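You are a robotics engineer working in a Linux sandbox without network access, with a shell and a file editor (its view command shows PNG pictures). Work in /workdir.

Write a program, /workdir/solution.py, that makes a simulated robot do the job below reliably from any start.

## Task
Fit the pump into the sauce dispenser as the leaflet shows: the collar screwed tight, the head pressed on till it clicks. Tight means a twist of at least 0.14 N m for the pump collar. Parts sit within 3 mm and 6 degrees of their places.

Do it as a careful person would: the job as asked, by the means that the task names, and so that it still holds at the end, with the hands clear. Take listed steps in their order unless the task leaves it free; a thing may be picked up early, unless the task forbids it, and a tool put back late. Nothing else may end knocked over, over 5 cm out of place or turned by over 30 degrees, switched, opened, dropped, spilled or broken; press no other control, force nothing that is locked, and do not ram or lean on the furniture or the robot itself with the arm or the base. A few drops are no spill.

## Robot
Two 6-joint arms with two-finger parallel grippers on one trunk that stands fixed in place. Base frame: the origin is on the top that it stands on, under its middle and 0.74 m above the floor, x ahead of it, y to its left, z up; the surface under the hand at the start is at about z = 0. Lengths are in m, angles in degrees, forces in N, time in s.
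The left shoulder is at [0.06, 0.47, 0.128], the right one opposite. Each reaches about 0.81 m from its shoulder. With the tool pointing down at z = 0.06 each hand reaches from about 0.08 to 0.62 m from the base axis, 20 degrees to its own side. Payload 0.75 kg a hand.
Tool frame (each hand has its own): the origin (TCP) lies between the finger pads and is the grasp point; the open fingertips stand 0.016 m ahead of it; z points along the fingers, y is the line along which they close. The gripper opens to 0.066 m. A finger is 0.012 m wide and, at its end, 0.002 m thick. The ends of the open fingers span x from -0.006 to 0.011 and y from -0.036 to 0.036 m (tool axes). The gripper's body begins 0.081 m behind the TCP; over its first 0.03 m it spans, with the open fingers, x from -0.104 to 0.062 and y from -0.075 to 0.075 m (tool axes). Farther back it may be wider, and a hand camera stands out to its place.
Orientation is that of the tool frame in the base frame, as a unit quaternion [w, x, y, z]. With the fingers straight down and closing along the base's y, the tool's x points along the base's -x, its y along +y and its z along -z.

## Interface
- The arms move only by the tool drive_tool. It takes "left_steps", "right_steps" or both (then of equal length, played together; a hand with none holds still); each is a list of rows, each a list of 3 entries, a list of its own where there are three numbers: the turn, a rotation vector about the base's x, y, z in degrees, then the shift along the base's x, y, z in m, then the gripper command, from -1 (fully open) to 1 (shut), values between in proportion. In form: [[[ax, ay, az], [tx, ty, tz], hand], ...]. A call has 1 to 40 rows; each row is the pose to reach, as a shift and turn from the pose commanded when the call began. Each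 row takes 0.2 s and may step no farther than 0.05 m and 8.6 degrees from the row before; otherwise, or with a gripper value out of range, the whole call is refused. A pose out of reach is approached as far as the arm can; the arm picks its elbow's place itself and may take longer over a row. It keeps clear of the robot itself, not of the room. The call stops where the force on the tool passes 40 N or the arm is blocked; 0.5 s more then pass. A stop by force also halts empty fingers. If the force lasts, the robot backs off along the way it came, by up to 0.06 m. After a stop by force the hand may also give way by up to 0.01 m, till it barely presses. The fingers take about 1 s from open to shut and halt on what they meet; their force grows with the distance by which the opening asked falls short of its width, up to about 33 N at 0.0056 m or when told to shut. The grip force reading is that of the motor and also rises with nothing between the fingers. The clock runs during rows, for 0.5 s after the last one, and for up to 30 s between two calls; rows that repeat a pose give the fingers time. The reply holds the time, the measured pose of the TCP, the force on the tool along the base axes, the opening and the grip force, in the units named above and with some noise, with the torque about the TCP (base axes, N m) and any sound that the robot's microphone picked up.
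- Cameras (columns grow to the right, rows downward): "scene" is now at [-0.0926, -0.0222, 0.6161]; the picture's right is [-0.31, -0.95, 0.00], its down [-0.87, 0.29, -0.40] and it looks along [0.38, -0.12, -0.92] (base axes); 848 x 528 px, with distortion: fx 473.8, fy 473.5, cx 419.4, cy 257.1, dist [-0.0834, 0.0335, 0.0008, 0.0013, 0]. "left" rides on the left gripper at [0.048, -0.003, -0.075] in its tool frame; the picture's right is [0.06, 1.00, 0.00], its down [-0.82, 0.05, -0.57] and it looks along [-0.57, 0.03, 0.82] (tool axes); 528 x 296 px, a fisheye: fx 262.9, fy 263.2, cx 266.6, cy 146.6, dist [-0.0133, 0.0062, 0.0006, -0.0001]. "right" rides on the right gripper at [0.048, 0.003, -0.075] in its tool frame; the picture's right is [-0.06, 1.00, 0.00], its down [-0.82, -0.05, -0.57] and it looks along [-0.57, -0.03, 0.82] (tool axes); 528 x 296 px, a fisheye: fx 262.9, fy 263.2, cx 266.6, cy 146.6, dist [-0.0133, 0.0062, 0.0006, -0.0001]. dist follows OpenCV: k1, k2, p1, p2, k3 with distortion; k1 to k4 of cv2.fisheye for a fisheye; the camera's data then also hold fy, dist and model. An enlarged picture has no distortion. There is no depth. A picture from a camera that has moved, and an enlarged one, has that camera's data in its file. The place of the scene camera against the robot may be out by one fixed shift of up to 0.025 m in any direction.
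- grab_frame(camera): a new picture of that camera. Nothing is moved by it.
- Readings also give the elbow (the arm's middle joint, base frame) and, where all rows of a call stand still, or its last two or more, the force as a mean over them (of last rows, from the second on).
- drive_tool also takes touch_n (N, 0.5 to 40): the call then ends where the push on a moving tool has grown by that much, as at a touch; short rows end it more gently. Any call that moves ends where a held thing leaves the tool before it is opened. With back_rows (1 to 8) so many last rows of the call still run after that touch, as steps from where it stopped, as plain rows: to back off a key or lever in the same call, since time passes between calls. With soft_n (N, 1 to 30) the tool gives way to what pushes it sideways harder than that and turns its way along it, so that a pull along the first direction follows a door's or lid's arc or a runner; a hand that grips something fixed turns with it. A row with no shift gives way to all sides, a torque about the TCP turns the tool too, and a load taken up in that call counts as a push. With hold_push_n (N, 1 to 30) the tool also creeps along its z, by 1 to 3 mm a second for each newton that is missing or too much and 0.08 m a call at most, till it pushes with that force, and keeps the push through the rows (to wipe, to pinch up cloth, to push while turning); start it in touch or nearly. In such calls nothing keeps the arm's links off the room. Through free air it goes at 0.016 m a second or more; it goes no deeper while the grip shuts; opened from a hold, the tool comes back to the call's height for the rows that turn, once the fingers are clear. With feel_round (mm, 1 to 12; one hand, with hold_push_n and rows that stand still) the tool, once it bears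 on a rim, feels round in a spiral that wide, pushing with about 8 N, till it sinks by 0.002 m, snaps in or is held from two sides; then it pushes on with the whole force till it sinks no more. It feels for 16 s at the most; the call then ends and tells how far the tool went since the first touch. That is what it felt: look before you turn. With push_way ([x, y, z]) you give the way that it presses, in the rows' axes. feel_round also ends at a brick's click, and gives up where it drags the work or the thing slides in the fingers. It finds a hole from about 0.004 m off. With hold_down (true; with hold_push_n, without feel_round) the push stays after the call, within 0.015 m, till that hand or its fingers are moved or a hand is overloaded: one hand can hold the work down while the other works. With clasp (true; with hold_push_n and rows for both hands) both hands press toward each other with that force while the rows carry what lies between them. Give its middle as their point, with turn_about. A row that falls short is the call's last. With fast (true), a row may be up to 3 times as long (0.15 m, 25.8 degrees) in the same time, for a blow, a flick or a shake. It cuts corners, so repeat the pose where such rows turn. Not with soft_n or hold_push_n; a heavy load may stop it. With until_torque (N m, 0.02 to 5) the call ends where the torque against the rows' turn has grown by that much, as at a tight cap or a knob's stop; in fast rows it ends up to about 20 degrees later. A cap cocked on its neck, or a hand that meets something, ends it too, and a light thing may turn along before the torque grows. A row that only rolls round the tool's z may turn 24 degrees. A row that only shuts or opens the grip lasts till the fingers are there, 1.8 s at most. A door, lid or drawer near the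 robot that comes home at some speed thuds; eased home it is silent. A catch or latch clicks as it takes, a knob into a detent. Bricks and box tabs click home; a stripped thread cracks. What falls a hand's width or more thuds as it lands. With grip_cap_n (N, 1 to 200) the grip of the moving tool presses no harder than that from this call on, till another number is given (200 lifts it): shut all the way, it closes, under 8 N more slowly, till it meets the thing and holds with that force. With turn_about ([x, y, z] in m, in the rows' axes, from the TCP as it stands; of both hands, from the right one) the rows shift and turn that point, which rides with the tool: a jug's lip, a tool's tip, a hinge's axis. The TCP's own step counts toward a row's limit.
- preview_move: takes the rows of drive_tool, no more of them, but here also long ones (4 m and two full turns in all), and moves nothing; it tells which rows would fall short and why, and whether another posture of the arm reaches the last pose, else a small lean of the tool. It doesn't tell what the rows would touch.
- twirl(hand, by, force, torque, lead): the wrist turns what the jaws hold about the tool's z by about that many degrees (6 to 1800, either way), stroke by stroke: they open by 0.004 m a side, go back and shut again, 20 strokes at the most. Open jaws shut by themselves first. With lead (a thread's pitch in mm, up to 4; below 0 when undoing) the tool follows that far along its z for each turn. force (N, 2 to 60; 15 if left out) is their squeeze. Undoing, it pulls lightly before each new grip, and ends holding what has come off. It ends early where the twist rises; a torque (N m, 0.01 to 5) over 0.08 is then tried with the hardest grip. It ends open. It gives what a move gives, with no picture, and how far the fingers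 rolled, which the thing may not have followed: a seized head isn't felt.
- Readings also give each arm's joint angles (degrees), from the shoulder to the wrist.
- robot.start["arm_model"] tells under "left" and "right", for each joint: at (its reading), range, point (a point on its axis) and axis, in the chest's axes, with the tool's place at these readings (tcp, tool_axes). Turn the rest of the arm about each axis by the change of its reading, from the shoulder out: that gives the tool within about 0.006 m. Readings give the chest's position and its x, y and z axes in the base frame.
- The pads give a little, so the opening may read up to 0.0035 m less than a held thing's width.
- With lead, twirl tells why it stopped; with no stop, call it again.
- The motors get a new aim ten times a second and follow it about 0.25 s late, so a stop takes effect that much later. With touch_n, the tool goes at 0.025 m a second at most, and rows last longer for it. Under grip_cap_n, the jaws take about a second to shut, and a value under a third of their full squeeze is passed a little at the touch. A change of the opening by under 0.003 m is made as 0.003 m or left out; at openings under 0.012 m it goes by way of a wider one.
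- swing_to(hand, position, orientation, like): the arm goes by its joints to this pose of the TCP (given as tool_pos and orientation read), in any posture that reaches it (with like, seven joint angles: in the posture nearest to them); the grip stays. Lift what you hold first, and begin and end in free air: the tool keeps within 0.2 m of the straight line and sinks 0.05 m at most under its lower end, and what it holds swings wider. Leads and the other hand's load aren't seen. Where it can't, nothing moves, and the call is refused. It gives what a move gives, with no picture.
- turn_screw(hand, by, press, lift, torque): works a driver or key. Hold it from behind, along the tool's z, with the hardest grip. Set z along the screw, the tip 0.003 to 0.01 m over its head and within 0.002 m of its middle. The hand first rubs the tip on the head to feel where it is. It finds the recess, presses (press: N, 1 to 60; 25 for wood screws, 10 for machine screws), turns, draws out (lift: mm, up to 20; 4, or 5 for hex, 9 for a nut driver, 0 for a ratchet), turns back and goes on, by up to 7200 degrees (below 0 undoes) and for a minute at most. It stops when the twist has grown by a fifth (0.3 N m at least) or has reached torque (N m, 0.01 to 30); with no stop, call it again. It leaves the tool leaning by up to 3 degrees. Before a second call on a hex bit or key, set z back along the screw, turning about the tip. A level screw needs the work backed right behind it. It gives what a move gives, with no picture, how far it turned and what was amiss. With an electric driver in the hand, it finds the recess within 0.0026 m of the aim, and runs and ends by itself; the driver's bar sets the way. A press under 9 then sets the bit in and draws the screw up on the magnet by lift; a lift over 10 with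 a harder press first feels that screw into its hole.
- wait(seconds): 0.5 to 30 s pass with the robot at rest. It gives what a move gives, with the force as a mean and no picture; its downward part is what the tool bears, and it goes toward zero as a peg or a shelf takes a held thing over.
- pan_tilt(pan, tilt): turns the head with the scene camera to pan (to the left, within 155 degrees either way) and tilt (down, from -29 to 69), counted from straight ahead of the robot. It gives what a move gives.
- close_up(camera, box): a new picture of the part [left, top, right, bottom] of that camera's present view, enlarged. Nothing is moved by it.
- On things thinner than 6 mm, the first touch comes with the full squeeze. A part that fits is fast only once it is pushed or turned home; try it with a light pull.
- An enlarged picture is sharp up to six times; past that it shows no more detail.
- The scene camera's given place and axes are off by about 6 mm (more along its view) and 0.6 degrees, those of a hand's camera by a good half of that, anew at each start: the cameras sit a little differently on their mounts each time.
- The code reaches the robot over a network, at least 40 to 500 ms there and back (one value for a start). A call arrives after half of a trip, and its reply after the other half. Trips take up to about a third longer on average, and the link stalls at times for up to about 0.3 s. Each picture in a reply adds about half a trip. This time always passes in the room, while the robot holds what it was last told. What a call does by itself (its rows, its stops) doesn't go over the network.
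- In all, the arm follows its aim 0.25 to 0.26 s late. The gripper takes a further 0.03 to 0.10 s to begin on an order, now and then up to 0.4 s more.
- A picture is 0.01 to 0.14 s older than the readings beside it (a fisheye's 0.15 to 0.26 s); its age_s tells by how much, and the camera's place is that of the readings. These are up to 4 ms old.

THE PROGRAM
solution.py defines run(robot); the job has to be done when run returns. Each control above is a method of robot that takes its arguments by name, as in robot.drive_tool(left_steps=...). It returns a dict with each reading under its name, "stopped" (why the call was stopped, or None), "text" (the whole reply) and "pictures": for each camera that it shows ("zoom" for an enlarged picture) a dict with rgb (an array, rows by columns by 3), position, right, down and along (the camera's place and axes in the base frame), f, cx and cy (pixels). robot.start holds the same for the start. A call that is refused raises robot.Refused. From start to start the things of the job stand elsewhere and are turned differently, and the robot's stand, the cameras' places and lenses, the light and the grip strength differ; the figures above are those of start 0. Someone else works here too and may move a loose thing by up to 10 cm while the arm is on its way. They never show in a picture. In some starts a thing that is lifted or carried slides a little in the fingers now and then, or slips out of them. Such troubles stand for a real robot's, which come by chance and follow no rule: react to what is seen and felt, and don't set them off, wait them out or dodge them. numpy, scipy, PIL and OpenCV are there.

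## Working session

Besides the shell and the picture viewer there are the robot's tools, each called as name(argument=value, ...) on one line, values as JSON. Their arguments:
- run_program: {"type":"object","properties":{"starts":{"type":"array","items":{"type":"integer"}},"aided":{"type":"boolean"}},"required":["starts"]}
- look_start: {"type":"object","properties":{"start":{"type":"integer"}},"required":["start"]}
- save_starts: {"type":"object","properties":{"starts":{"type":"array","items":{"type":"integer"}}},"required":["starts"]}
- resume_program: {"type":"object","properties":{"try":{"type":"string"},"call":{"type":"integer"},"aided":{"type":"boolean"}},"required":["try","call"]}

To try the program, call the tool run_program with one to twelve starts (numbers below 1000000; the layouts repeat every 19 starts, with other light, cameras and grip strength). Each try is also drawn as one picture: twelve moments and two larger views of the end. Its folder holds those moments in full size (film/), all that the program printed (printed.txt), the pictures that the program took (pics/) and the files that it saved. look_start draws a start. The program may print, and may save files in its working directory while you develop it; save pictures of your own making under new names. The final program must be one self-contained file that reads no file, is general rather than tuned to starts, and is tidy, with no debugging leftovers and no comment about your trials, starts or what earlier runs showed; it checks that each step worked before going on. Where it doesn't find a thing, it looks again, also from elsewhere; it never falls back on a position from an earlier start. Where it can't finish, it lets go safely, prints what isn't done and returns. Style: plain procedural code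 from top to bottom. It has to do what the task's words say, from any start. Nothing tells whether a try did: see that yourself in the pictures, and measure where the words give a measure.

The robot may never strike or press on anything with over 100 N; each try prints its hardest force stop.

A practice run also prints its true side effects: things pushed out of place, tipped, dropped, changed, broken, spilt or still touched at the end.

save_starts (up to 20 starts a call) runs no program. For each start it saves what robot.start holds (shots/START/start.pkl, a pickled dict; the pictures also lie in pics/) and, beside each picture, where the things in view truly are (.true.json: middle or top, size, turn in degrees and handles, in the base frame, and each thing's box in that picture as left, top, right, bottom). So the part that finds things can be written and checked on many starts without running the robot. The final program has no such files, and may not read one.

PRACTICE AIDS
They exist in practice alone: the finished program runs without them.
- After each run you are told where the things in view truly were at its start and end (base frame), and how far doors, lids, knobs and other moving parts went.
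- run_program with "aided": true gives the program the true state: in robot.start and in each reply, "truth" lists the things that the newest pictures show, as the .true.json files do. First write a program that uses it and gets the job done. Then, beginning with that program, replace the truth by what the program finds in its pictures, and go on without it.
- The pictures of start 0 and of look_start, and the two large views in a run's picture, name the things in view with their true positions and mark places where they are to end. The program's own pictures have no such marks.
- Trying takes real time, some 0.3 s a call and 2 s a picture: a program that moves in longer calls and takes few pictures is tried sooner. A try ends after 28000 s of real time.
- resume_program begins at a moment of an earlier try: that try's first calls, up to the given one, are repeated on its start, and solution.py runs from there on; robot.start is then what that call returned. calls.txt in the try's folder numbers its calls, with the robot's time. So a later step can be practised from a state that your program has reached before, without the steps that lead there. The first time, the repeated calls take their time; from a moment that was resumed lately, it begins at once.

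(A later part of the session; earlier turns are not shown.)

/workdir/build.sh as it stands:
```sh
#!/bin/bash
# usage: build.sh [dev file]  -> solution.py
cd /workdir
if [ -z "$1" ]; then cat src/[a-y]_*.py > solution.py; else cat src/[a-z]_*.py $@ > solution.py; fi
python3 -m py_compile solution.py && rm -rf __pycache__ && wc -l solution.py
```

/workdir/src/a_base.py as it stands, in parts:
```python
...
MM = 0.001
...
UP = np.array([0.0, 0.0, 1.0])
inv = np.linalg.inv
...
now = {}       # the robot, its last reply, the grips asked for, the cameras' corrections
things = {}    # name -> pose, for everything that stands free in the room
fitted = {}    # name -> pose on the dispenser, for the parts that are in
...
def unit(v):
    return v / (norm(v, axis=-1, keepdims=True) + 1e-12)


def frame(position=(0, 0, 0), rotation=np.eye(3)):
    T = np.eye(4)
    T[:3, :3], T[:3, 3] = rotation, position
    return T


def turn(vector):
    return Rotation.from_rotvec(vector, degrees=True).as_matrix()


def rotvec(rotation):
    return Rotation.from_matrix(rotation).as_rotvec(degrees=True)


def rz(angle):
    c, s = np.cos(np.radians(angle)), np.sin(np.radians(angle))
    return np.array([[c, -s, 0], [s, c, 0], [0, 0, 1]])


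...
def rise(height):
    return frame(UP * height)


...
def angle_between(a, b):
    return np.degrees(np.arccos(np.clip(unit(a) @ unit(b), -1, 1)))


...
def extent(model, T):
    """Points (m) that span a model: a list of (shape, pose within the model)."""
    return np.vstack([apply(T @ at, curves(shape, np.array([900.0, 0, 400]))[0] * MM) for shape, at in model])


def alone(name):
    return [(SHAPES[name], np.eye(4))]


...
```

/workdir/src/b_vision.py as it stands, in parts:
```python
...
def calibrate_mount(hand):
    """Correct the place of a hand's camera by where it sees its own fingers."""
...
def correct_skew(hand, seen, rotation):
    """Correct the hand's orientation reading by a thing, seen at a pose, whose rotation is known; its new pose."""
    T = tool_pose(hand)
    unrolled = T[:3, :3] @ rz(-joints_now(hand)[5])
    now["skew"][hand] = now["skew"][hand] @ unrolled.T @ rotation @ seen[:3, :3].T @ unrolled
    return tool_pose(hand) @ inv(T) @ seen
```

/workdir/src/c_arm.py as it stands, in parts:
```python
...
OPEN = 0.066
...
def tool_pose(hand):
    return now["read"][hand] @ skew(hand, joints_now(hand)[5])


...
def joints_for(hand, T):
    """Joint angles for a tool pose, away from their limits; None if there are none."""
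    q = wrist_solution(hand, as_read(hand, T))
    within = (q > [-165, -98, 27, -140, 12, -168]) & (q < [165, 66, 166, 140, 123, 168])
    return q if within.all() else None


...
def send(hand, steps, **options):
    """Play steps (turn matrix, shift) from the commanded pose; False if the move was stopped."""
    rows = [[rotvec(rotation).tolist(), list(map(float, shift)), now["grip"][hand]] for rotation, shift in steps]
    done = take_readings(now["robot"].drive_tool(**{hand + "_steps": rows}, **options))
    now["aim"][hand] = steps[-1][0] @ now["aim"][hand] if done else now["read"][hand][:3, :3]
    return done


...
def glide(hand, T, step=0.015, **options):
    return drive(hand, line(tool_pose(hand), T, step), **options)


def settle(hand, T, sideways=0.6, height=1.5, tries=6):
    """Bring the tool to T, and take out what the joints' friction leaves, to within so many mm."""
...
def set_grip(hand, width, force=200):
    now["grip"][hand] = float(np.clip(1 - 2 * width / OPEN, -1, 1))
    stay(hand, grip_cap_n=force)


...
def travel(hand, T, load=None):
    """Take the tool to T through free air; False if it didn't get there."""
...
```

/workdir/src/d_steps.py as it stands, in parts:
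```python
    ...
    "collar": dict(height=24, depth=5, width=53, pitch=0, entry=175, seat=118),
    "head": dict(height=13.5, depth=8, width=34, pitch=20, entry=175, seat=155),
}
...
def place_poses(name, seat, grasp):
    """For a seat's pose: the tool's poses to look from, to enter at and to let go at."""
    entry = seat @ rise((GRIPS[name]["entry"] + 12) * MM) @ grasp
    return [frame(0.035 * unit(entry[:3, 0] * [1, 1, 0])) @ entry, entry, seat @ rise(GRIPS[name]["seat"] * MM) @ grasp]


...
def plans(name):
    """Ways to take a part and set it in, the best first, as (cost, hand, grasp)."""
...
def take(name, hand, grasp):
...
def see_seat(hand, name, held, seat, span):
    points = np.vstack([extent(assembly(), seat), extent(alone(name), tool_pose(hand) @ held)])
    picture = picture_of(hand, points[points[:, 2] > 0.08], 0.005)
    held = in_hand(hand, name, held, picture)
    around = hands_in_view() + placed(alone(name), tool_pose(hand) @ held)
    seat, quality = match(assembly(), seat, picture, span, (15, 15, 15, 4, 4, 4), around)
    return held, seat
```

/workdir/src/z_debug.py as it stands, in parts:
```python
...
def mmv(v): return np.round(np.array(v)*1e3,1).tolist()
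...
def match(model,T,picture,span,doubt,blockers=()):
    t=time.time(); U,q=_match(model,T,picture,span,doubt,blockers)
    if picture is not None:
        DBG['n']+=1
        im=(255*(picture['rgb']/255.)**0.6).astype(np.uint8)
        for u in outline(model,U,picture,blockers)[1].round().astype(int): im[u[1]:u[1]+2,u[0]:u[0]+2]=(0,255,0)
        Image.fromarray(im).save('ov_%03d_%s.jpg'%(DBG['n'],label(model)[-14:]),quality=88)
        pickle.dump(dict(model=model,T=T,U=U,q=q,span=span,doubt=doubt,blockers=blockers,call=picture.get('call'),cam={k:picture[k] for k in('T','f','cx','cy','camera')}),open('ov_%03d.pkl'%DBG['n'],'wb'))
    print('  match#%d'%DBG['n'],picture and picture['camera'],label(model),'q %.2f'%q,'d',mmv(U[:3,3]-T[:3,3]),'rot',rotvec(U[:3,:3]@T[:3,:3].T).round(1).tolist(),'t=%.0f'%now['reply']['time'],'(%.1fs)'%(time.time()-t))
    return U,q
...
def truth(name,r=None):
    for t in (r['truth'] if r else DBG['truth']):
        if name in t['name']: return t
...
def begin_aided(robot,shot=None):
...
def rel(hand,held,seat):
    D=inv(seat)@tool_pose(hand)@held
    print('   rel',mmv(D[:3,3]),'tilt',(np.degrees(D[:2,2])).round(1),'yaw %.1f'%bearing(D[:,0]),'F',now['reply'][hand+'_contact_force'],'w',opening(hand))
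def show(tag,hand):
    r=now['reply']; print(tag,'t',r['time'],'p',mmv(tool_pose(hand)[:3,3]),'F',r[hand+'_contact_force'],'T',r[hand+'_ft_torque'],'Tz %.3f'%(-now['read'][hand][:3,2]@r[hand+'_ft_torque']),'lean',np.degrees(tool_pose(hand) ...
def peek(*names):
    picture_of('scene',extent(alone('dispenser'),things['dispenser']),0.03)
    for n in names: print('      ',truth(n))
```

resume_program(try="013_start15", call=165, aided=true)

```text
start 15: the program ran to its end; ended at 371 s after 81 calls; force stops 0; side effects: sp collar is still touched; picture: runs/016_start15/film.png
truly, at the start (base frame, m): sauce dispenser middle [0.237, -0.032, 0.06], turned -92.0 degrees; pump barrel middle [0.214, 0.144, 0.056], turned -131.0 degrees; pump spring middle [0.304, 0.164, 0.046], turned -98.0 degrees; pump plunger middle [0.295, 0.105, 0.055], turned -98.0 degrees; pump collar middle [0.393, -0.117, 0.019], turned -156.0 degrees; pump head middle [0.381, -0.299, 0.012], turned -126.0 degrees; pump parts block middle [0.304, 0.164, 0.018], turned -98.0 degrees; pump leaflet middle [0.488, 0.195, 0.133], turned -93.0 degrees
truly, at the end (base frame, m): sauce dispenser middle [0.237, -0.032, 0.06], turned -92.0 degrees; pump plunger middle [0.237, -0.032, 0.145], turned -119.0 degrees; pump collar middle [0.237, -0.032, 0.125], turned -109.0 degrees; pump head middle [0.381, -0.299, 0.012], turned -126.0 degrees; pump parts block middle [0.304, 0.164, 0.018], turned -98.0 degrees; pump leaflet middle [0.488, 0.195, 0.133], turned -93.0 degrees
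', 'centre': [0.237, -0.032, 0.06], 'size': [0.124, 0.15, 0.12], 'yaw': -92.0, 'tilt': 0, 'foot_top_z': [0.0, 0.12]}
open t 342.4 p [242.2, -31.9, 136.1] F [-0.3, -0.6, -2.6] T [0.22, -0.07, 0.02] Tz 0.000 lean [ 0.6 -0.9] w 0.0657 0.1 q6 144.8 call 62
back t 346.0 p [243.2, -32.5, 135.5] F [-0.2, 2.2, -2.7] T [0.11, -0.11, 0.02] Tz 0.007 lean [ 0.7 -1. ] w 0.0657 0.0 q6 -142.8 call 63
  match#8 right collar q 0.48 d [0.0, -0.2, -0.2] rot [0.0, -0.1, 0.0] t=346 (0.6s)
   grip point in tool [0.3, -3.2, 0.3] [0.  0.4] room [243.6, -31.3, 105.1]
CALL 71
shut t 357.9 p [240.8, -30.2, 135.6] F [-0.1, 5.1, 4.0] T [-0.35, 0.04, -0.09] Tz -0.063 lean [ 0.4 -0.5] w 0.0524 9.0 q6 -142.9 call 72
  call 73 drive_tool stopped in row 2 (right hand): the torque grew by the amount asked; the commanded pose is now the measured one {'stopped in row 2 (right hand)': 'the torque grew by the amount asked; the commanded pose is now the measured one'}
stroke t 359.3 p [240.9, -30.0, 135.6] F [-2.0, -3.2, -2.1] T [0.23, -0.1, -0.09] Tz -0.110 lean [ 0.4 -0.4] w 0.0528 5.5 q6 -139.8 call 73
       {'name': 'pump collar', 'centre': [0.237, -0.032, 0.125], 'size': [0.053, 0.053, 0.038], 'yaw': -109.0, 'tilt': 0, 'foot_top_z': [0.106, 0.144]}
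       {'name': 'sauce dispenser', 'centre': [0.237, -0.032, 0.06], 'size': [0.124, 0.15, 0.12], 'yaw': -92.0, 'tilt': 0, 'foot_top_z': [0.0, 0.12]}
CALL 74
more t 361.6 p [240.9, -30.0, 135.6] F [1.3, 1.9, 1.4] T [-0.11, 0.19, 0.22] Tz 0.233 lean [ 0.3 -0.5] w 0.0526 6.0 q6 -139.3 call 75
more t 363.2 p [240.9, -29.9, 135.7] F [0.4, -1.0, -0.1] T [0.0, 0.08, 0.19] Tz 0.192 lean [ 0.3 -0.4] w 0.0526 7.2 q6 -136.4 call 76
more t 364.7 p [240.8, -29.9, 135.6] F [3.0, 7.9, 3.3] T [-0.25, 0.22, 0.15] Tz 0.174 lean [ 0.4 -0.4] w 0.0526 6.1 q6 -133.2 call 77
more t 366.3 p [240.8, -29.9, 135.5] F [2.3, 7.8, 3.7] T [-0.21, 0.18, 0.11] Tz 0.130 lean [ 0.5 -0.3] w 0.0524 5.4 q6 -130.0 call 78
more t 368.4 p [240.5, -29.9, 135.5] F [-3.3, -9.9, -5.5] T [0.3, -0.06, 0.14] Tz 0.115 lean [ 0.5 -0.4] w 0.0517 6.8 q6 -126.6 call 79
more t 369.9 p [240.2, -29.7, 135.7] F [-0.4, 0.4, 1.1] T [-0.07, 0.16, 0.25] Tz 0.259 lean [ 0.4 -0.5] w 0.0517 6.5 q6 -124.6 call 80
       {'name': 'pump collar', 'centre': [0.237, -0.032, 0.125], 'size': [0.053, 0.053, 0.038], 'yaw': -109.0, 'tilt': 0, 'foot_top_z': [0.106, 0.144]}
       {'name': 'sauce dispenser', 'centre': [0.237, -0.032, 0.06], 'size': [0.124, 0.15, 0.12], 'yaw': -92.0, 'tilt': 0, 'foot_top_z': [0.0, 0.12]}
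```

```bash
cd /workdir && cut -c1-230 $(ls -d runs/* | tail -1)/printed.txt | head -70
```

```text
swung t 240.3 p [244.5, -25.0, 181.4] F [0.2, 1.4, 3.4] T [-0.03, 0.03, -0.03] Tz -0.026 lean [ 4.4 -2.6] w 0.0659 0.1 q6 -4.3 call 3
  match#1 right other q 0.77 d [0.2, -4.8, 3.5] rot [0.0, 0.1, -0.2] t=240 (0.5s)
True
  match#2 right collar q 0.59 d [0.9, -0.5, 0.7] rot [-1.3, -3.8, 0.0] t=240 (0.5s)
   grip point in tool [4.0, 1.8, 36.4] [ 1.  -0.9] room [245.9, -31.5, 114.7]
[-4.0354  0.0934 -0.0699]
  match#3 right collar q 0.59 d [2.4, -1.2, -0.2] rot [-0.6, -0.5, -0.0] t=245 (0.6s)
   grip point in tool [-3.7, 1.1, 31.8] [-0.7  0.7] room [243.9, -31.1, 114.4]
  match#4 right collar q 0.50 d [-0.4, -0.2, -0.4] rot [-0.1, -0.0, -0.0] t=252 (0.5s)
   grip point in tool [-1.0, -2.8, -0.1] [ 0.1 -0.1] room [243.5, -31.3, 113.9]
CALL 13
shut t 256.5 p [241.3, -30.1, 144.5] F [2.8, 9.9, 0.2] T [0.05, 0.0, -0.03] Tz -0.034 lean [ 0.4 -0.4] w 0.0524 8.6 q6 -143.7 call 14
stroke t 258.6 p [240.8, -29.3, 145.1] F [1.6, 5.4, -0.4] T [-0.26, 0.1, 0.04] Tz 0.063 lean [ 0.6 -0.2] w 0.0524 8.6 q6 -72.3 call 15
stroke t 260.8 p [241.9, -29.1, 144.9] F [1.1, 2.9, -0.6] T [0.32, -0.12, 0.08] Tz 0.051 lean [ 0.8 -0.1] w 0.0522 7.9 q6 0.1 call 16
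stroke t 263.3 p [242.1, -29.6, 144.6] F [0.3, 2.9, -0.5] T [0.2, -0.09, 0.05] Tz 0.031 lean [ 0.8 -0.3] w 0.0521 7.7 q6 72.0 call 17
stroke t 265.7 p [241.6, -29.9, 144.3] F [2.7, 7.7, 0.5] T [-0.21, 0.18, 0.01] Tz 0.032 lean [ 0.7 -0.3] w 0.0519 7.8 q6 144.0 call 18
       {'name': 'pump collar', 'centre': [0.237, -0.032, 0.132], 'size': [0.053, 0.053, 0.038], 'yaw': 22.0, 'tilt': 0, 'foot_top_z': [0.113, 0.151]}
       {'name': 'sauce dispenser', 'centre': [0.237, -0.032, 0.06], 'size': [0.124, 0.15, 0.12], 'yaw': -92.0, 'tilt': 0, 'foot_top_z': [0.0, 0.12]}
open t 268.1 p [241.5, -30.2, 144.4] F [1.4, 1.3, -2.0] T [0.27, -0.1, 0.04] Tz 0.016 lean [ 0.7 -0.4] w 0.0659 0.0 q6 144.2 call 20
back t 271.7 p [241.9, -30.5, 145.0] F [1.2, 2.6, -1.2] T [0.02, 0.13, -0.05] Tz -0.047 lean [ 0.7 -0.5] w 0.0659 0.1 q6 -143.4 call 21
  match#5 right collar q 0.53 d [-0.5, 0.2, -0.0] rot [0.2, 0.4, -0.0] t=272 (0.5s)
   grip point in tool [0.5, -1.1, 3.0] [0.5 0.2] room [243.0, -31.2, 111.9]
CALL 28
shut t 282.5 p [241.3, -29.5, 142.0] F [-3.0, -5.9, -0.5] T [0.47, 0.15, 0.08] Tz 0.052 lean [ 0.1 -0.3] w 0.0517 8.6 q6 -143.8 call 29
stroke t 284.7 p [241.4, -29.1, 141.5] F [0.8, 2.7, 1.8] T [-0.16, 0.09, 0.01] Tz 0.023 lean [ 0.  -0.1] w 0.0517 8.4 q6 -72.3 call 30
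stroke t 286.9 p [241.8, -29.4, 140.9] F [1.9, 5.8, 5.3] T [-0.19, 0.13, 0.0] Tz 0.016 lean [ 0.  -0.2] w 0.0517 7.9 q6 -0.3 call 31
stroke t 289.1 p [241.9, -29.6, 140.4] F [0.6, 3.0, 3.8] T [0.09, -0.03, 0.07] Tz 0.063 lean [ 0.2 -0.4] w 0.0517 8.3 q6 71.7 call 32
stroke t 291.3 p [241.7, -29.8, 139.7] F [0.2, 5.4, 5.7] T [-0.09, -0.03, 0.06] Tz 0.065 lean [ 0.1 -0.4] w 0.0517 7.8 q6 143.8 call 33
       {'name': 'pump collar', 'centre': [0.237, -0.032, 0.13], 'size': [0.053, 0.053, 0.038], 'yaw': 96.0, 'tilt': 0, 'foot_top_z': [0.111, 0.148]}
       {'name': 'sauce dispenser', 'centre': [0.237, -0.032, 0.06], 'size': [0.124, 0.15, 0.12], 'yaw': -92.0, 'tilt': 0, 'foot_top_z': [0.0, 0.12]}
open t 293.5 p [243.3, -30.8, 139.3] F [1.0, 2.8, 3.4] T [0.0, 0.03, -0.01] Tz -0.009 lean [ 0.1 -0.4] w 0.0657 0.0 q6 144.0 call 35
back t 297.1 p [243.3, -31.8, 138.0] F [-2.3, -4.2, -0.3] T [0.29, -0.04, -0.02] Tz -0.040 lean [-0.1 -0.8] w 0.0657 0.0 q6 -143.5 call 36
  match#6 right collar q 0.50 d [0.5, -0.3, -0.5] rot [-0.2, -0.1, 0.0] t=297 (0.5s)
   grip point in tool [-0.0, -2.7, -1.6] [-0.4 -0.1] room [243.5, -31.5, 109.4]
CALL 39
shut t 303.1 p [241.5, -29.6, 138.5] F [-2.7, -6.0, -0.1] T [0.24, -0.1, 0.01] Tz -0.011 lean [ 0.4 -0.7] w 0.0524 8.7 q6 -143.4 call 40
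stroke t 306.0 p [241.5, -29.3, 138.0] F [0.2, 0.6, 0.8] T [-0.41, 0.26, -0.03] Tz 0.008 lean [ 0.3 -0.5] w 0.0524 8.7 q6 -71.8 call 41
stroke t 308.2 p [241.7, -29.2, 137.9] F [0.6, 1.4, 1.2] T [-0.27, 0.29, 0.01] Tz 0.039 lean [ 0.4 -0.5] w 0.0524 8.8 q6 0.3 call 42
stroke t 310.4 p [241.9, -29.5, 137.1] F [1.2, 2.3, 0.6] T [-0.16, 0.18, 0.02] Tz 0.038 lean [ 0.4 -0.6] w 0.0524 9.4 q6 72.1 call 43
stroke t 312.7 p [241.8, -29.8, 136.6] F [3.0, 7.6, 9.1] T [-0.31, 0.24, 0.02] Tz 0.051 lean [ 0.4 -0.7] w 0.0524 8.8 q6 144.2 call 44
       {'name': 'pump collar', 'centre': [0.237, -0.032, 0.127], 'size': [0.053, 0.053, 0.038], 'yaw': 170.0, 'tilt': 0, 'foot_top_z': [0.108, 0.146]}
       {'name': 'sauce dispenser', 'centre': [0.237, -0.032, 0.06], 'size': [0.124, 0.15, 0.12], 'yaw': -92.0, 'tilt': 0, 'foot_top_z': [0.0, 0.12]}
open t 315.0 p [242.0, -28.8, 135.7] F [1.9, 6.9, 2.8] T [-0.24, 0.16, -0.03] Tz -0.007 lean [ 0.5 -0.4] w 0.0659 0.0 q6 144.7 call 46
back t 318.6 p [241.9, -30.2, 135.8] F [-3.9, -9.5, -2.7] T [0.04, -0.02, 0.0] Tz -0.004 lean [ 0.3 -0.8] w 0.0659 0.2 q6 -143.1 call 47
  match#7 right collar q 0.51 d [0.1, 0.4, -0.1] rot [0.0, -0.1, 0.0] t=319 (0.5s)
   grip point in tool [0.2, -0.7, -1.5] [-0.1  0.1] room [243.5, -31.1, 107.3]
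CALL 55
shut t 330.4 p [240.1, -30.3, 135.6] F [-0.6, 4.2, 0.4] T [-0.08, -0.1, 0.02] Tz 0.022 lean [ 0.4 -0.9] w 0.0521 8.3 q6 -143.1 call 56
stroke t 333.4 p [239.6, -28.5, 135.7] F [2.4, 10.9, 0.7] T [-0.27, 0.09, 0.04] Tz 0.063 lean [ 0.6 -0.4] w 0.0519 6.9 q6 -71.8 call 57
stroke t 335.6 p [241.5, -29.2, 136.3] F [1.9, 5.0, 0.4] T [0.25, -0.07, 0.03] Tz 0.008 lean [ 0.7 -0.4] w 0.0517 7.0 q6 0.5 call 58
stroke t 337.7 p [241.4, -29.5, 136.1] F [4.7, 15.9, 0.1] T [-0.42, 0.12, 0.06] Tz 0.097 lean [ 0.7 -0.5] w 0.0517 6.2 q6 72.3 call 59
stroke t 340.1 p [241.6, -30.0, 135.8] F [4.3, 12.3, 1.4] T [0.03, -0.01, 0.26] Tz 0.256 lean [ 0.7 -0.7] w 0.0517 6.6 q6 143.1 call 60
       {'name': 'pump collar', 'centre': [0.237, -0.032, 0.125], 'size': [0.053, 0.053, 0.038], 'yaw': -106.0, 'tilt': 0, 'foot_top_z': [0.106, 0.144]}
       {'name': 'sauce dispenser', 'centre': [0.237, -0.032, 0.06], 'size': [0.124, 0.15, 0.12], 'yaw': -92.0, 'tilt': 0, 'foot_top_z': [0.0, 0.12]}
open t 342.4 p [242.2, -31.9, 136.1] F [-0.3, -0.6, -2.6] T [0.22, -0.07, 0.02] Tz 0.000 lean [ 0.6 -0.9] w 0.0657 0.1 q6 144.8 call 62
back t 346.0 p [243.2, -32.5, 135.5] F [-0.2, 2.2, -2.7] T [0.11, -0.11, 0.02] Tz 0.007 lean [ 0.7 -1. ] w 0.0657 0.0 q6 -142.8 call 63
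  match#8 right collar q 0.48 d [0.0, -0.2, -0.2] rot [0.0, -0.1, 0.0] t=346 (0.6s)
   grip point in tool [0.3, -3.2, 0.3] [0.  0.4] room [243.6, -31.3, 105.1]
CALL 71
shut t 357.9 p [240.8, -30.2, 135.6] F [-0.1, 5.1, 4.0] T [-0.35, 0.04, -0.09] Tz -0.063 lean [ 0.4 -0.5] w 0.0524 9.0 q6 -142.9 call 72
  call 73 drive_tool stopped in row 2 (right hand): the torque grew by the amount asked; the commanded pose is now the measured one {'stopped in row 2 (right hand)': 'the torque grew by the amount asked; the commanded pose is now 
stroke t 359.3 p [240.9, -30.0, 135.6] F [-2.0, -3.2, -2.1] T [0.23, -0.1, -0.09] Tz -0.110 lean [ 0.4 -0.4] w 0.0528 5.5 q6 -139.8 call 73
       {'name': 'pump collar', 'centre': [0.237, -0.032, 0.125], 'size': [0.053, 0.053, 0.038], 'yaw': -109.0, 'tilt': 0, 'foot_top_z': [0.106, 0.144]}
       {'name': 'sauce dispenser', 'centre': [0.237, -0.032, 0.06], 'size': [0.124, 0.15, 0.12], 'yaw': -92.0, 'tilt': 0, 'foot_top_z': [0.0, 0.12]}
CALL 74
more t 361.6 p [240.9, -30.0, 135.6] F [1.3, 1.9, 1.4] T [-0.11, 0.19, 0.22] Tz 0.233 lean [ 0.3 -0.5] w 0.0526 6.0 q6 -139.3 call 75
more t 363.2 p [240.9, -29.9, 135.7] F [0.4, -1.0, -0.1] T [0.0, 0.08, 0.19] Tz 0.192 lean [ 0.3 -0.4] w 0.0526 7.2 q6 -136.4 call 76
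more t 364.7 p [240.8, -29.9, 135.6] F [3.0, 7.9, 3.3] T [-0.25, 0.22, 0.15] Tz 0.174 lean [ 0.4 -0.4] w 0.0526 6.1 q6 -133.2 call 77
more t 366.3 p [240.8, -29.9, 135.5] F [2.3, 7.8, 3.7] T [-0.21, 0.18, 0.11] Tz 0.130 lean [ 0.5 -0.3] w 0.0524 5.4 q6 -130.0 call 78
more t 368.4 p [240.5, -29.9, 135.5] F [-3.3, -9.9, -5.5] T [0.3, -0.06, 0.14] Tz 0.115 lean [ 0.5 -0.4] w 0.0517 6.8 q6 -126.6 call 79
```

```bash
cd /workdir && tail -1 runs/016_start15/calls.txt; cat > dev/e8.py <<'E'
def roll(hand,angle,step=20,lead=0,**kw):
    n=int(np.ceil(abs(angle)/step)); z=now['aim'][hand][:,2]
    return send(hand,[(turn(z*angle*k/n),-UP*lead*MM*angle*k/n/360) for k in range(1,n+1)],**kw)
def run(robot):
    robot=begin_aided(robot,15)
    hand='right'; now['grip'][hand]=1.0
    for f in (11,14,18,24):
        set_grip(hand,0,f); show('shut %d'%f,hand)
        for k in range(7):
            roll(hand,2,1); show('more',hand)
        peek('collar','dispenser')
E
./build.sh dev/e8.py
```

```text
246 370.4 s close_up
822 solution.py
```

resume_program(try="016_start15", call=246, aided=true)

```text
start 15: the program ran to its end; ended at 419 s after 36 calls; force stops 0; side effects: sp collar is still touched; picture: runs/017_start15/film.png
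truly, at the start (base frame, m): sauce dispenser middle [0.237, -0.032, 0.06], turned -92.0 degrees; pump barrel middle [0.214, 0.144, 0.056], turned -131.0 degrees; pump spring middle [0.304, 0.164, 0.046], turned -98.0 degrees; pump plunger middle [0.295, 0.105, 0.055], turned -98.0 degrees; pump collar middle [0.393, -0.117, 0.019], turned -156.0 degrees; pump head middle [0.381, -0.299, 0.012], turned -126.0 degrees; pump parts block middle [0.304, 0.164, 0.018], turned -98.0 degrees; pump leaflet middle [0.488, 0.195, 0.133], turned -93.0 degrees
truly, at the end (base frame, m): sauce dispenser middle [0.237, -0.032, 0.06], turned -92.0 degrees; pump plunger middle [0.237, -0.032, 0.145], turned -119.0 degrees; pump collar middle [0.237, -0.032, 0.125], turned -113.0 degrees; pump head middle [0.381, -0.299, 0.012], turned -126.0 degrees; pump parts block middle [0.304, 0.164, 0.018], turned -98.0 degrees; pump leaflet middle [0.488, 0.195, 0.133], turned -93.0 degrees
 20
more t 398.5 p [242.8, -29.8, 136.1] F [3.7, 5.2, 1.2] T [-0.14, -0.07, 0.63] Tz 0.637 lean [ 5.4 -2.2] w 0.0514 16.5 q6 -94.4 call 21
more t 399.8 p [242.4, -29.8, 136.1] F [0.6, -1.4, 0.1] T [0.12, -0.12, 0.55] Tz 0.531 lean [ 5.3 -2.2] w 0.0517 17.5 q6 -91.7 call 22
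more t 401.5 p [242.8, -30.0, 136.2] F [1.7, -2.9, -2.2] T [0.44, -0.15, 0.52] Tz 0.470 lean [ 5.4 -2.2] w 0.0519 17.5 q6 -89.4 call 23
more t 402.9 p [243.5, -30.2, 136.3] F [1.8, -0.5, 0.6] T [0.24, -0.17, 0.5] Tz 0.468 lean [ 5.4 -2.3] w 0.0519 18.5 q6 -87.6 call 24
more t 404.2 p [245.0, -31.4, 136.2] F [1.9, -0.9, -0.4] T [0.29, -0.18, 0.3] Tz 0.264 lean [ 5.3 -2.5] w 0.0515 16.6 q6 -84.6 call 25
more t 405.7 p [245.7, -32.1, 136.3] F [3.1, 1.2, 1.9] T [0.22, -0.1, 0.36] Tz 0.333 lean [ 5.3 -2.6] w 0.0512 15.5 q6 -82.5 call 26
       {'name': 'pump collar', 'centre': [0.237, -0.032, 0.125], 'size': [0.053, 0.053, 0.038], 'yaw': -113.0, 'tilt': 0, 'foot_top_z': [0.106, 0.144]}
       {'name': 'sauce dispenser', 'centre': [0.237, -0.032, 0.06], 'size': [0.124, 0.15, 0.12], 'yaw': -92.0, 'tilt': 0, 'foot_top_z': [0.0, 0.12]}
shut 24 t 407.8 p [245.8, -32.1, 136.3] F [-1.7, -11.7, -5.2] T [0.49, -0.31, 0.35] Tz 0.289 lean [ 5.3 -2.6] w 0.0511 20.4 q6 -82.5 call 28
more t 409.2 p [246.1, -32.3, 136.3] F [1.0, -4.9, -1.5] T [0.34, -0.16, 0.55] Tz 0.509 lean [ 5.2 -2.7] w 0.051 19.6 q6 -81.7 call 29
more t 410.6 p [246.8, -32.7, 136.2] F [0.3, -8.3, -4.6] T [0.44, -0.13, 0.53] Tz 0.481 lean [ 5.2 -2.7] w 0.051 19.3 q6 -79.6 call 30
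more t 412.1 p [247.4, -33.4, 136.6] F [0.7, -7.0, -3.2] T [0.35, -0.13, 0.53] Tz 0.487 lean [ 5.5 -2.9] w 0.051 19.3 q6 -77.3 call 31
more t 413.4 p [248.6, -34.7, 136.4] F [0.1, -6.9, -1.8] T [0.33, -0.22, 0.2] Tz 0.156 lean [ 5.3 -3.2] w 0.0504 17.0 q6 -73.6 call 32
more t 414.8 p [248.8, -35.1, 136.3] F [-0.1, -11.6, -3.6] T [0.34, -0.02, 0.39] Tz 0.354 lean [ 5.4 -3.3] w 0.05 18.5 q6 -72.6 call 33
more t 416.7 p [249.4, -36.2, 136.3] F [3.4, -0.3, 3.2] T [-0.06, 0.09, 0.24] Tz 0.250 lean [ 5.4 -3.6] w 0.0491 19.3 q6 -69.9 call 34
more t 418.1 p [250.0, -36.7, 136.2] F [1.7, -5.7, 2.4] T [0.27, 0.02, 0.32] Tz 0.294 lean [ 5.4 -3.7] w 0.0489 17.0 q6 -68.2 call 35
       {'name': 'pump collar', 'centre': [0.237, -0.032, 0.125], 'size': [0.053, 0.053, 0.038], 'yaw': -113.0, 'tilt': 0, 'foot_top_z': [0.106, 0.144]}
       {'name': 'sauce dispenser', 'centre': [0.237, -0.032, 0.06], 'size': [0.124, 0.15, 0.12], 'yaw': -92.0, 'tilt': 0, 'foot_top_z': [0.0, 0.12]}
```

```bash
cd /workdir && sed -E 's/ p \[[^]]*\] F \[[^]]*\] T \[[^]]*\]//; s/.size.: \[[^]]*\], //' $(ls -d runs/* | tail -1)/printed.txt | cut -c1-200 | head -70
```

```text
shut 11 t 372.1 Tz 0.232 lean [ 4.3 -1.8] w 0.0515 9.4 q6 -124.5 call 1
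more t 373.5 Tz 0.269 lean [ 4.4 -1.8] w 0.0515 9.6 q6 -122.8 call 2
more t 374.9 Tz 0.284 lean [ 4.4 -1.7] w 0.0515 9.4 q6 -120.8 call 3
more t 376.2 Tz 0.384 lean [ 4.4 -1.8] w 0.0517 9.9 q6 -119.5 call 4
more t 377.6 Tz 0.499 lean [ 4.6 -1.7] w 0.0517 10.1 q6 -118.0 call 5
more t 378.9 Tz 0.535 lean [ 4.8 -1.7] w 0.0519 11.0 q6 -115.8 call 6
more t 380.3 Tz 0.505 lean [ 5.  -1.9] w 0.0521 11.5 q6 -114.0 call 7
more t 381.6 Tz 0.433 lean [ 5.2 -1.8] w 0.0524 12.0 q6 -111.2 call 8
       {'name': 'pump collar', 'centre': [0.237, -0.032, 0.125], 'yaw': -113.0, 'tilt': 0, 'foot_top_z': [0.106, 0.144]}
       {'name': 'sauce dispenser', 'centre': [0.237, -0.032, 0.06], 'yaw': -92.0, 'tilt': 0, 'foot_top_z': [0.0, 0.12]}
shut 14 t 383.8 Tz 0.399 lean [ 5.2 -1.8] w 0.0522 11.3 q6 -111.0 call 10
more t 385.2 Tz 0.522 lean [ 5.2 -1.8] w 0.0522 11.8 q6 -109.8 call 11
more t 386.6 Tz 0.343 lean [ 5.2 -1.7] w 0.0517 11.5 q6 -107.0 call 12
more t 388.0 Tz 0.381 lean [ 5.2 -1.8] w 0.0514 11.3 q6 -105.1 call 13
more t 389.4 Tz 0.204 lean [ 5.1 -2. ] w 0.0515 13.2 q6 -101.9 call 14
more t 390.9 Tz 0.250 lean [ 5.2 -2.1] w 0.0515 13.3 q6 -100.0 call 15
more t 392.2 Tz 0.355 lean [ 5.1 -2. ] w 0.0515 12.9 q6 -98.6 call 16
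more t 393.6 Tz 0.355 lean [ 5.3 -2.1] w 0.0515 13.3 q6 -96.8 call 17
       {'name': 'pump collar', 'centre': [0.237, -0.032, 0.125], 'yaw': -113.0, 'tilt': 0, 'foot_top_z': [0.106, 0.144]}
       {'name': 'sauce dispenser', 'centre': [0.237, -0.032, 0.06], 'yaw': -92.0, 'tilt': 0, 'foot_top_z': [0.0, 0.12]}
shut 18 t 395.7 Tz 0.333 lean [ 5.3 -2.1] w 0.0512 16.2 q6 -96.6 call 19
more t 397.1 Tz 0.584 lean [ 5.2 -2.1] w 0.0514 16.4 q6 -96.2 call 20
more t 398.5 Tz 0.637 lean [ 5.4 -2.2] w 0.0514 16.5 q6 -94.4 call 21
more t 399.8 Tz 0.531 lean [ 5.3 -2.2] w 0.0517 17.5 q6 -91.7 call 22
more t 401.5 Tz 0.470 lean [ 5.4 -2.2] w 0.0519 17.5 q6 -89.4 call 23
more t 402.9 Tz 0.468 lean [ 5.4 -2.3] w 0.0519 18.5 q6 -87.6 call 24
more t 404.2 Tz 0.264 lean [ 5.3 -2.5] w 0.0515 16.6 q6 -84.6 call 25
more t 405.7 Tz 0.333 lean [ 5.3 -2.6] w 0.0512 15.5 q6 -82.5 call 26
       {'name': 'pump collar', 'centre': [0.237, -0.032, 0.125], 'yaw': -113.0, 'tilt': 0, 'foot_top_z': [0.106, 0.144]}
       {'name': 'sauce dispenser', 'centre': [0.237, -0.032, 0.06], 'yaw': -92.0, 'tilt': 0, 'foot_top_z': [0.0, 0.12]}
shut 24 t 407.8 Tz 0.289 lean [ 5.3 -2.6] w 0.0511 20.4 q6 -82.5 call 28
more t 409.2 Tz 0.509 lean [ 5.2 -2.7] w 0.051 19.6 q6 -81.7 call 29
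more t 410.6 Tz 0.481 lean [ 5.2 -2.7] w 0.051 19.3 q6 -79.6 call 30
more t 412.1 Tz 0.487 lean [ 5.5 -2.9] w 0.051 19.3 q6 -77.3 call 31
more t 413.4 Tz 0.156 lean [ 5.3 -3.2] w 0.0504 17.0 q6 -73.6 call 32
more t 414.8 Tz 0.354 lean [ 5.4 -3.3] w 0.05 18.5 q6 -72.6 call 33
more t 416.7 Tz 0.250 lean [ 5.4 -3.6] w 0.0491 19.3 q6 -69.9 call 34
more t 418.1 Tz 0.294 lean [ 5.4 -3.7] w 0.0489 17.0 q6 -68.2 call 35
       {'name': 'pump collar', 'centre': [0.237, -0.032, 0.125], 'yaw': -113.0, 'tilt': 0, 'foot_top_z': [0.106, 0.144]}
       {'name': 'sauce dispenser', 'centre': [0.237, -0.032, 0.06], 'yaw': -92.0, 'tilt': 0, 'foot_top_z': [0.0, 0.12]}
```

```bash
cd /workdir && python3 - <<'E'
def sub(f,a,b):
    s=open(f).read(); assert a in s,(f,a); open(f,'w').write(s.replace(a,b))
sub('src/d_steps.py','0.035 * unit(entry[:3, 0] * [1, 1, 0])','0.05 * unit(entry[:3, 0] * [1, 1, 0])')
sub('src/d_steps.py','entry=175, seat=155','entry=175, seat=150')
sub('src/z_debug.py',"pickle.dump(dict(model","pickle.dump(dict(rgb=picture['rgb'],model")
E
cat > dev/e9.py <<'E'
def run(robot):
    robot=begin_aided(robot,15)
    for n,z in (('barrel',28),('spring',76),('plunger',116),('collar',105.7)): fitted[n]=rise(z*MM); things.pop(n,None)
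    things['block']=frame([0.304,0.164,0],rz(-98)); things['head']=frame([0.381,-0.299,0],rz(-126))@frame([0,0.0275,0]); things['dispenser']=frame([0.237,-0.032,0],rz(-92))
    hand='right'; set_grip(hand,OPEN); glide(hand,rise(0.07)@tool_pose(hand))
    print(calibrate_mount('right'))
    T=tool_pose(hand); now['skew'][hand]=turn([-4.4,0.1,0])
    name='head'
    cost,hand,grasp=plans(name)[0]; print(cost,hand,angle_between(grasp[:3,2],-UP),joints_for(hand,things[name]@grasp))
    held=take(name,hand,grasp); print('grasp err',mmv((held@grasp)[:3,3]),rotvec((held@grasp)[:3,:3]))
    seat=things['dispenser']
    print(travel(hand,place_poses(name,seat,inv(held))[0],extent(alone(name),held)[::20]))
    held,seat=see_seat(hand,name,held,seat,0.025); rel(hand,held,seat)
    seat=correct_skew(hand,seat,things['dispenser'][:3,:3]); print('skew',rotvec(now['skew'][hand]))
    for z in [186,180,178]:
        settle(hand,seat@rise(z*MM)@inv(held),tries=4); rel(hand,held,seat)
        held,seat=see_seat(hand,name,held,seat,0.004); rel(hand,held,seat); print('   ',truth(name))
    print('CALL',robot.n)
    T=tool_pose(hand)
    for k in range(14):
        ok=send(hand,[(np.eye(3),-UP*0.001*j) for j in (1,2,3)]); show('down',hand); rel(hand,held,seat)
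        if k%2: peek('head','plunger')
        if not ok: break
    peek('head','plunger')
    set_grip(hand,OPEN); glide(hand,rise(0.06)@tool_pose(hand)); peek('head','plunger','collar')
E
./build.sh dev/e9.py
```

```text
836 solution.py
```

resume_program(try="016_start15", call=246, aided=true)

```text
start 15: the program ran to its end; ended at 459 s after 61 calls; force stops 0; side effects: none; picture: runs/018_start15/film.png
truly, at the start (base frame, m): sauce dispenser middle [0.237, -0.032, 0.06], turned -92.0 degrees; pump barrel middle [0.214, 0.144, 0.056], turned -131.0 degrees; pump spring middle [0.304, 0.164, 0.046], turned -98.0 degrees; pump plunger middle [0.295, 0.105, 0.055], turned -98.0 degrees; pump collar middle [0.393, -0.117, 0.019], turned -156.0 degrees; pump head middle [0.381, -0.299, 0.012], turned -126.0 degrees; pump parts block middle [0.304, 0.164, 0.018], turned -98.0 degrees; pump leaflet middle [0.488, 0.195, 0.133], turned -93.0 degrees
truly, at the end (base frame, m): sauce dispenser middle [0.237, -0.032, 0.06], turned -92.0 degrees; pump plunger middle [0.237, -0.032, 0.145], turned -120.0 degrees; pump collar middle [0.237, -0.032, 0.125], turned -109.0 degrees; pump head middle [0.209, -0.033, 0.179], turned -90.0 degrees; pump parts block middle [0.304, 0.164, 0.018], turned -98.0 degrees; pump leaflet middle [0.488, 0.195, 0.133], turned -93.0 degrees
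ump head', 'centre': [0.21, -0.032, 0.181], 'size': [0.034, 0.089, 0.024], 'yaw': -91.0, 'tilt': 4, 'foot_top_z': [0.167, 0.195]}
       {'name': 'pump plunger', 'centre': [0.237, -0.032, 0.144], 'size': [0.022, 0.022, 0.058], 'yaw': -121.0, 'tilt': 1, 'foot_top_z': [0.115, 0.173]}
down t 447.2 p [241.6, -28.2, 189.6] F [1.6, 3.6, 15.6] T [-0.26, 0.27, -0.06] Tz -0.043 lean [10.7 11.7] w 0.0325 32.8 q6 29.6 call 52
   rel [-1.7, 0.6, 169.4] tilt [ 3.  -0.9] yaw 0.0 F [1.6, 3.6, 15.6] w 0.0325
down t 448.9 p [241.7, -27.9, 189.2] F [1.6, 5.0, 18.5] T [-0.19, 0.32, -0.06] Tz -0.071 lean [10.8 12.1] w 0.0325 32.7 q6 29.7 call 53
   rel [-2.2, 0.8, 169.0] tilt [ 3.5 -1.1] yaw -0.0 F [1.6, 5.0, 18.5] w 0.0325
       {'name': 'pump head', 'centre': [0.21, -0.031, 0.18], 'size': [0.034, 0.089, 0.024], 'yaw': -91.0, 'tilt': 5, 'foot_top_z': [0.165, 0.194]}
       {'name': 'pump plunger', 'centre': [0.238, -0.032, 0.144], 'size': [0.022, 0.022, 0.058], 'yaw': -121.0, 'tilt': 2, 'foot_top_z': [0.115, 0.173]}
down t 451.1 p [241.6, -27.9, 188.9] F [0.7, 4.6, 19.0] T [-0.24, 0.31, -0.04] Tz -0.039 lean [10.9 12.3] w 0.0325 33.4 q6 29.8 call 55
   rel [-2.3, 0.7, 168.7] tilt [ 3.8 -1.1] yaw 0.0 F [0.7, 4.6, 19.0] w 0.0325
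down t 452.7 p [241.6, -27.7, 188.4] F [0.4, 3.4, 23.2] T [-0.25, 0.37, -0.03] Tz -0.039 lean [10.9 12.5] w 0.0325 32.6 q6 29.9 call 56
   rel [-2.5, 0.7, 168.2] tilt [ 3.9 -1.1] yaw 0.1 F [0.4, 3.4, 23.2] w 0.0325
       {'name': 'pump head', 'centre': [0.21, -0.031, 0.179], 'size': [0.034, 0.089, 0.024], 'yaw': -91.0, 'tilt': 5, 'foot_top_z': [0.164, 0.194]}
       {'name': 'pump plunger', 'centre': [0.238, -0.031, 0.144], 'size': [0.022, 0.022, 0.058], 'yaw': -121.0, 'tilt': 2, 'foot_top_z': [0.114, 0.173]}
       {'name': 'pump head', 'centre': [0.21, -0.031, 0.179], 'size': [0.034, 0.089, 0.024], 'yaw': -91.0, 'tilt': 5, 'foot_top_z': [0.164, 0.194]}
       {'name': 'pump plunger', 'centre': [0.238, -0.031, 0.144], 'size': [0.022, 0.022, 0.058], 'yaw': -121.0, 'tilt': 2, 'foot_top_z': [0.114, 0.173]}
       {'name': 'pump head', 'centre': [0.209, -0.033, 0.179], 'size': [0.034, 0.089, 0.024], 'yaw': -90.0, 'tilt': 7, 'foot_top_z': [0.163, 0.195]}
       {'name': 'pump plunger', 'centre': [0.237, -0.032, 0.145], 'size': [0.022, 0.022, 0.058], 'yaw': -120.0, 'tilt': 0, 'foot_top_z': [0.116, 0.174]}
       {'name': 'pump collar', 'centre': [0.237, -0.032, 0.125], 'size': [0.053, 0.053, 0.038], 'yaw': -109.0, 'tilt': 0, 'foot_top_z': [0.106, 0.144]}
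```

```bash
cd /workdir && sed -E 's/ T \[[^]]*\] Tz [^ ]*//; s/.size.: \[[^]]*\], //' $(ls -d runs/* | tail -1)/printed.txt | cut -c1-200 | head -90
```

```text
  match#1 right other q 0.75 d [4.2, 1.3, 3.4] rot [-0.1, -0.0, -0.2] t=374 (0.5s)
True
2.7623437162669133 right 12.000000000539135 [ 28.6336   9.6723 121.8249 -13.8723  37.052   30.2852]
  match#2 right head q 0.68 d [2.1, 1.9, 1.8] rot [0.6, 0.5, 1.9] t=384 (0.6s)
  match#3 right head q 0.66 d [-0.9, 0.5, -0.5] rot [0.1, 0.2, 0.2] t=388 (0.5s)
  match#4 right head q 0.70 d [0.1, 0.2, 0.1] rot [0.1, 0.2, 0.3] t=398 (0.3s)
width 0.0325 33.0
  match#5 right head q 0.68 d [-0.3, -1.0, 0.1] rot [0.1, 0.2, -1.4] t=402 (0.3s)
grasp err [-0.5, -0.3, -1.7] [-0.0311  0.1386  1.2156]
True
  match#6 right head q 0.58 d [0.0, 0.1, -0.3] rot [0.0, 0.2, 0.1] t=406 (0.3s)
  match#7 right dispenser+barrel+plunger+collar q 0.86 d [3.1, 3.5, 0.3] rot [-0.3, 0.5, 1.7] t=406 (1.0s)
   rel [37.8, -36.6, 193.8] tilt [ 0.2 -1.9] yaw -1.5 F [-2.0, -11.3, -4.4] w 0.0325
skew [-3.6848 -0.0003  1.6279]
   rel [-0.6, 0.6, 185.8] tilt [ 0.  -0.1] yaw 0.0 F [-1.6, -2.3, -1.4] w 0.0325
  match#8 right head q 0.57 d [-0.1, -0.1, 0.1] rot [-0.1, 0.0, 0.4] t=415 (0.3s)
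  match#9 right dispenser+barrel+plunger+collar q 0.65 d [-0.1, 1.0, -0.8] rot [0.7, -0.5, -0.4] t=415 (0.4s)
   rel [-1.2, 2.2, 186.4] tilt [-0.7  0.4] yaw 0.8 F [-1.6, -2.3, -1.4] w 0.0325
    {'name': 'pump head', 'centre': [0.211, -0.032, 0.198], 'yaw': -90.0, 'tilt': 0, 'foot_top_z': [0.186, 0.21]}
   rel [0.1, 0.8, 179.1] tilt [-0.1 -0.1] yaw -0.0 F [3.4, 10.8, -0.1] w 0.0325
  match#10 right head q 0.57 d [-0.0, -0.0, 0.0] rot [-0.0, -0.0, 0.0] t=422 (0.3s)
  match#11 right dispenser+barrel+plunger+collar q 0.64 d [-0.7, 0.5, 0.9] rot [0.2, 0.2, 0.3] t=422 (0.4s)
   rel [0.5, 1.0, 178.0] tilt [-0.3 -0.5] yaw -0.2 F [3.4, 10.8, -0.1] w 0.0325
    {'name': 'pump head', 'centre': [0.21, -0.033, 0.19], 'yaw': -91.0, 'tilt': 1, 'foot_top_z': [0.177, 0.203]}
   rel [-0.1, 0.1, 178.4] tilt [-0.2 -0.2] yaw -0.3 F [3.7, 10.3, 0.9] w 0.0325
  match#12 right head q 0.57 d [-0.0, 0.0, -0.0] rot [0.0, 0.0, 0.0] t=425 (0.3s)
  match#13 right dispenser+barrel+plunger+collar q 0.68 d [0.3, -0.6, -0.9] rot [-0.2, -0.1, -0.0] t=425 (0.4s)
   rel [0.6, -0.3, 179.0] tilt [ 0.1 -0. ] yaw -0.2 F [3.7, 10.3, 0.9] w 0.0325
    {'name': 'pump head', 'centre': [0.209, -0.033, 0.191], 'yaw': -91.0, 'tilt': 1, 'foot_top_z': [0.178, 0.203]}
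CALL 36
down t 427.6 p [241.0, -29.6, 197.5] F [4.5, 14.9, 3.8] lean [9.6 8.7] w 0.0325 33.5 q6 28.6 call 37
   rel [0.7, -0.2, 177.3] tilt [-0.   0.1] yaw -0.2 F [4.5, 14.9, 3.8] w 0.0325
down t 429.2 p [241.3, -29.0, 196.4] F [3.9, 11.6, 2.8] lean [9.6 9. ] w 0.0325 33.0 q6 28.6 call 38
   rel [-0.0, 0.1, 176.2] tilt [0.3 0.1] yaw -0.1 F [3.9, 11.6, 2.8] w 0.0325
       {'name': 'pump head', 'centre': [0.209, -0.033, 0.188], 'yaw': -91.0, 'tilt': 1, 'foot_top_z': [0.175, 0.2]}
       {'name': 'pump plunger', 'centre': [0.237, -0.032, 0.145], 'yaw': -119.0, 'tilt': 0, 'foot_top_z': [0.116, 0.174]}
down t 431.6 p [241.1, -29.2, 194.0] F [3.5, 11.8, 2.8] lean [9.7 9.1] w 0.0325 32.7 q6 28.8 call 40
   rel [0.2, -0.1, 173.8] tilt [0.4 0. ] yaw -0.1 F [3.5, 11.8, 2.8] w 0.0325
down t 433.1 p [240.9, -28.4, 193.1] F [4.3, 12.2, 6.2] lean [9.8 9.4] w 0.0325 33.2 q6 28.9 call 41
   rel [-0.7, -0.3, 172.9] tilt [ 0.7 -0.1] yaw -0.2 F [4.3, 12.2, 6.2] w 0.0325
       {'name': 'pump head', 'centre': [0.209, -0.033, 0.184], 'yaw': -91.0, 'tilt': 1, 'foot_top_z': [0.171, 0.197]}
       {'name': 'pump plunger', 'centre': [0.237, -0.032, 0.145], 'yaw': -120.0, 'tilt': 1, 'foot_top_z': [0.115, 0.174]}
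down t 435.5 p [240.8, -29.0, 191.8] F [3.8, 11.6, 7.3] lean [9.8 9.9] w 0.0325 33.5 q6 29.0 call 43
   rel [-0.3, -0.4, 171.6] tilt [ 1.2 -0.1] yaw -0.0 F [3.8, 11.6, 7.3] w 0.0325
down t 437.1 p [240.9, -28.8, 191.3] F [3.2, 11.3, 8.4] lean [10.  10.1] w 0.0325 33.0 q6 29.1 call 44
   rel [-0.6, -0.2, 171.1] tilt [ 1.4 -0.3] yaw -0.1 F [3.2, 11.3, 8.4] w 0.0325
       {'name': 'pump head', 'centre': [0.209, -0.033, 0.183], 'yaw': -91.0, 'tilt': 2, 'foot_top_z': [0.169, 0.196]}
       {'name': 'pump plunger', 'centre': [0.237, -0.032, 0.144], 'yaw': -120.0, 'tilt': 1, 'foot_top_z': [0.115, 0.174]}
down t 439.4 p [240.9, -28.6, 191.0] F [3.0, 10.0, 10.7] lean [10.1 10.5] w 0.0325 33.1 q6 29.1 call 46
   rel [-0.9, -0.2, 170.8] tilt [ 1.8 -0.4] yaw -0.0 F [3.0, 10.0, 10.7] w 0.0325
down t 441.0 p [241.1, -28.6, 190.7] F [2.7, 8.9, 11.8] lean [10.3 10.8] w 0.0325 32.7 q6 29.3 call 47
   rel [-1.0, 0.0, 170.5] tilt [ 2.1 -0.6] yaw 0.0 F [2.7, 8.9, 11.8] w 0.0325
       {'name': 'pump head', 'centre': [0.209, -0.032, 0.182], 'yaw': -91.0, 'tilt': 3, 'foot_top_z': [0.168, 0.195]}
       {'name': 'pump plunger', 'centre': [0.237, -0.032, 0.144], 'yaw': -120.0, 'tilt': 0, 'foot_top_z': [0.115, 0.173]}
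down t 443.2 p [241.4, -28.3, 190.8] F [2.3, 8.0, 14.6] lean [10.5 11.2] w 0.0325 32.9 q6 29.4 call 49
   rel [-1.5, 0.4, 170.6] tilt [ 2.6 -0.7] yaw 0.1 F [2.3, 8.0, 14.6] w 0.0325
down t 444.8 p [241.5, -28.1, 190.6] F [1.9, 6.8, 15.2] lean [10.5 11.5] w 0.0325 32.6 q6 29.4 call 50
   rel [-1.8, 0.5, 170.4] tilt [ 2.9 -0.8] yaw 0.0 F [1.9, 6.8, 15.2] w 0.0325
       {'name': 'pump head', 'centre': [0.21, -0.032, 0.181], 'yaw': -91.0, 'tilt': 4, 'foot_top_z': [0.167, 0.195]}
       {'name': 'pump plunger', 'centre': [0.237, -0.032, 0.144], 'yaw': -121.0, 'tilt': 1, 'foot_top_z': [0.115, 0.173]}
down t 447.2 p [241.6, -28.2, 189.6] F [1.6, 3.6, 15.6] lean [10.7 11.7] w 0.0325 32.8 q6 29.6 call 52
   rel [-1.7, 0.6, 169.4] tilt [ 3.  -0.9] yaw 0.0 F [1.6, 3.6, 15.6] w 0.0325
down t 448.9 p [241.7, -27.9, 189.2] F [1.6, 5.0, 18.5] lean [10.8 12.1] w 0.0325 32.7 q6 29.7 call 53
   rel [-2.2, 0.8, 169.0] tilt [ 3.5 -1.1] yaw -0.0 F [1.6, 5.0, 18.5] w 0.0325
       {'name': 'pump head', 'centre': [0.21, -0.031, 0.18], 'yaw': -91.0, 'tilt': 5, 'foot_top_z': [0.165, 0.194]}
       {'name': 'pump plunger', 'centre': [0.238, -0.032, 0.144], 'yaw': -121.0, 'tilt': 2, 'foot_top_z': [0.115, 0.173]}
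down t 451.1 p [241.6, -27.9, 188.9] F [0.7, 4.6, 19.0] lean [10.9 12.3] w 0.0325 33.4 q6 29.8 call 55
   rel [-2.3, 0.7, 168.7] tilt [ 3.8 -1.1] yaw 0.0 F [0.7, 4.6, 19.0] w 0.0325
down t 452.7 p [241.6, -27.7, 188.4] F [0.4, 3.4, 23.2] lean [10.9 12.5] w 0.0325 32.6 q6 29.9 call 56
   rel [-2.5, 0.7, 168.2] tilt [ 3.9 -1.1] yaw 0.1 F [0.4, 3.4, 23.2] w 0.0325
       {'name': 'pump head', 'centre': [0.21, -0.031, 0.179], 'yaw': -91.0, 'tilt': 5, 'foot_top_z': [0.164, 0.194]}
       {'name': 'pump plunger', 'centre': [0.238, -0.031, 0.144], 'yaw': -121.0, 'tilt': 2, 'foot_top_z': [0.114, 0.173]}
       {'name': 'pump head', 'centre': [0.21, -0.031, 0.179], 'yaw': -91.0, 'tilt': 5, 'foot_top_z': [0.164, 0.194]}
       {'name': 'pump plunger', 'centre': [0.238, -0.031, 0.144], 'yaw': -121.0, 'tilt': 2, 'foot_top_z': [0.114, 0.173]}
       {'name': 'pump head', 'centre': [0.209, -0.033, 0.179], 'yaw': -90.0, 'tilt': 7, 'foot_top_z': [0.163, 0.195]}
       {'name': 'pump plunger', 'centre': [0.237, -0.032, 0.145], 'yaw': -120.0, 'tilt': 0, 'foot_top_z': [0.116, 0.174]}
       {'name': 'pump collar', 'centre': [0.237, -0.032, 0.125], 'yaw': -109.0, 'tilt': 0, 'foot_top_z': [0.106, 0.144]}
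```

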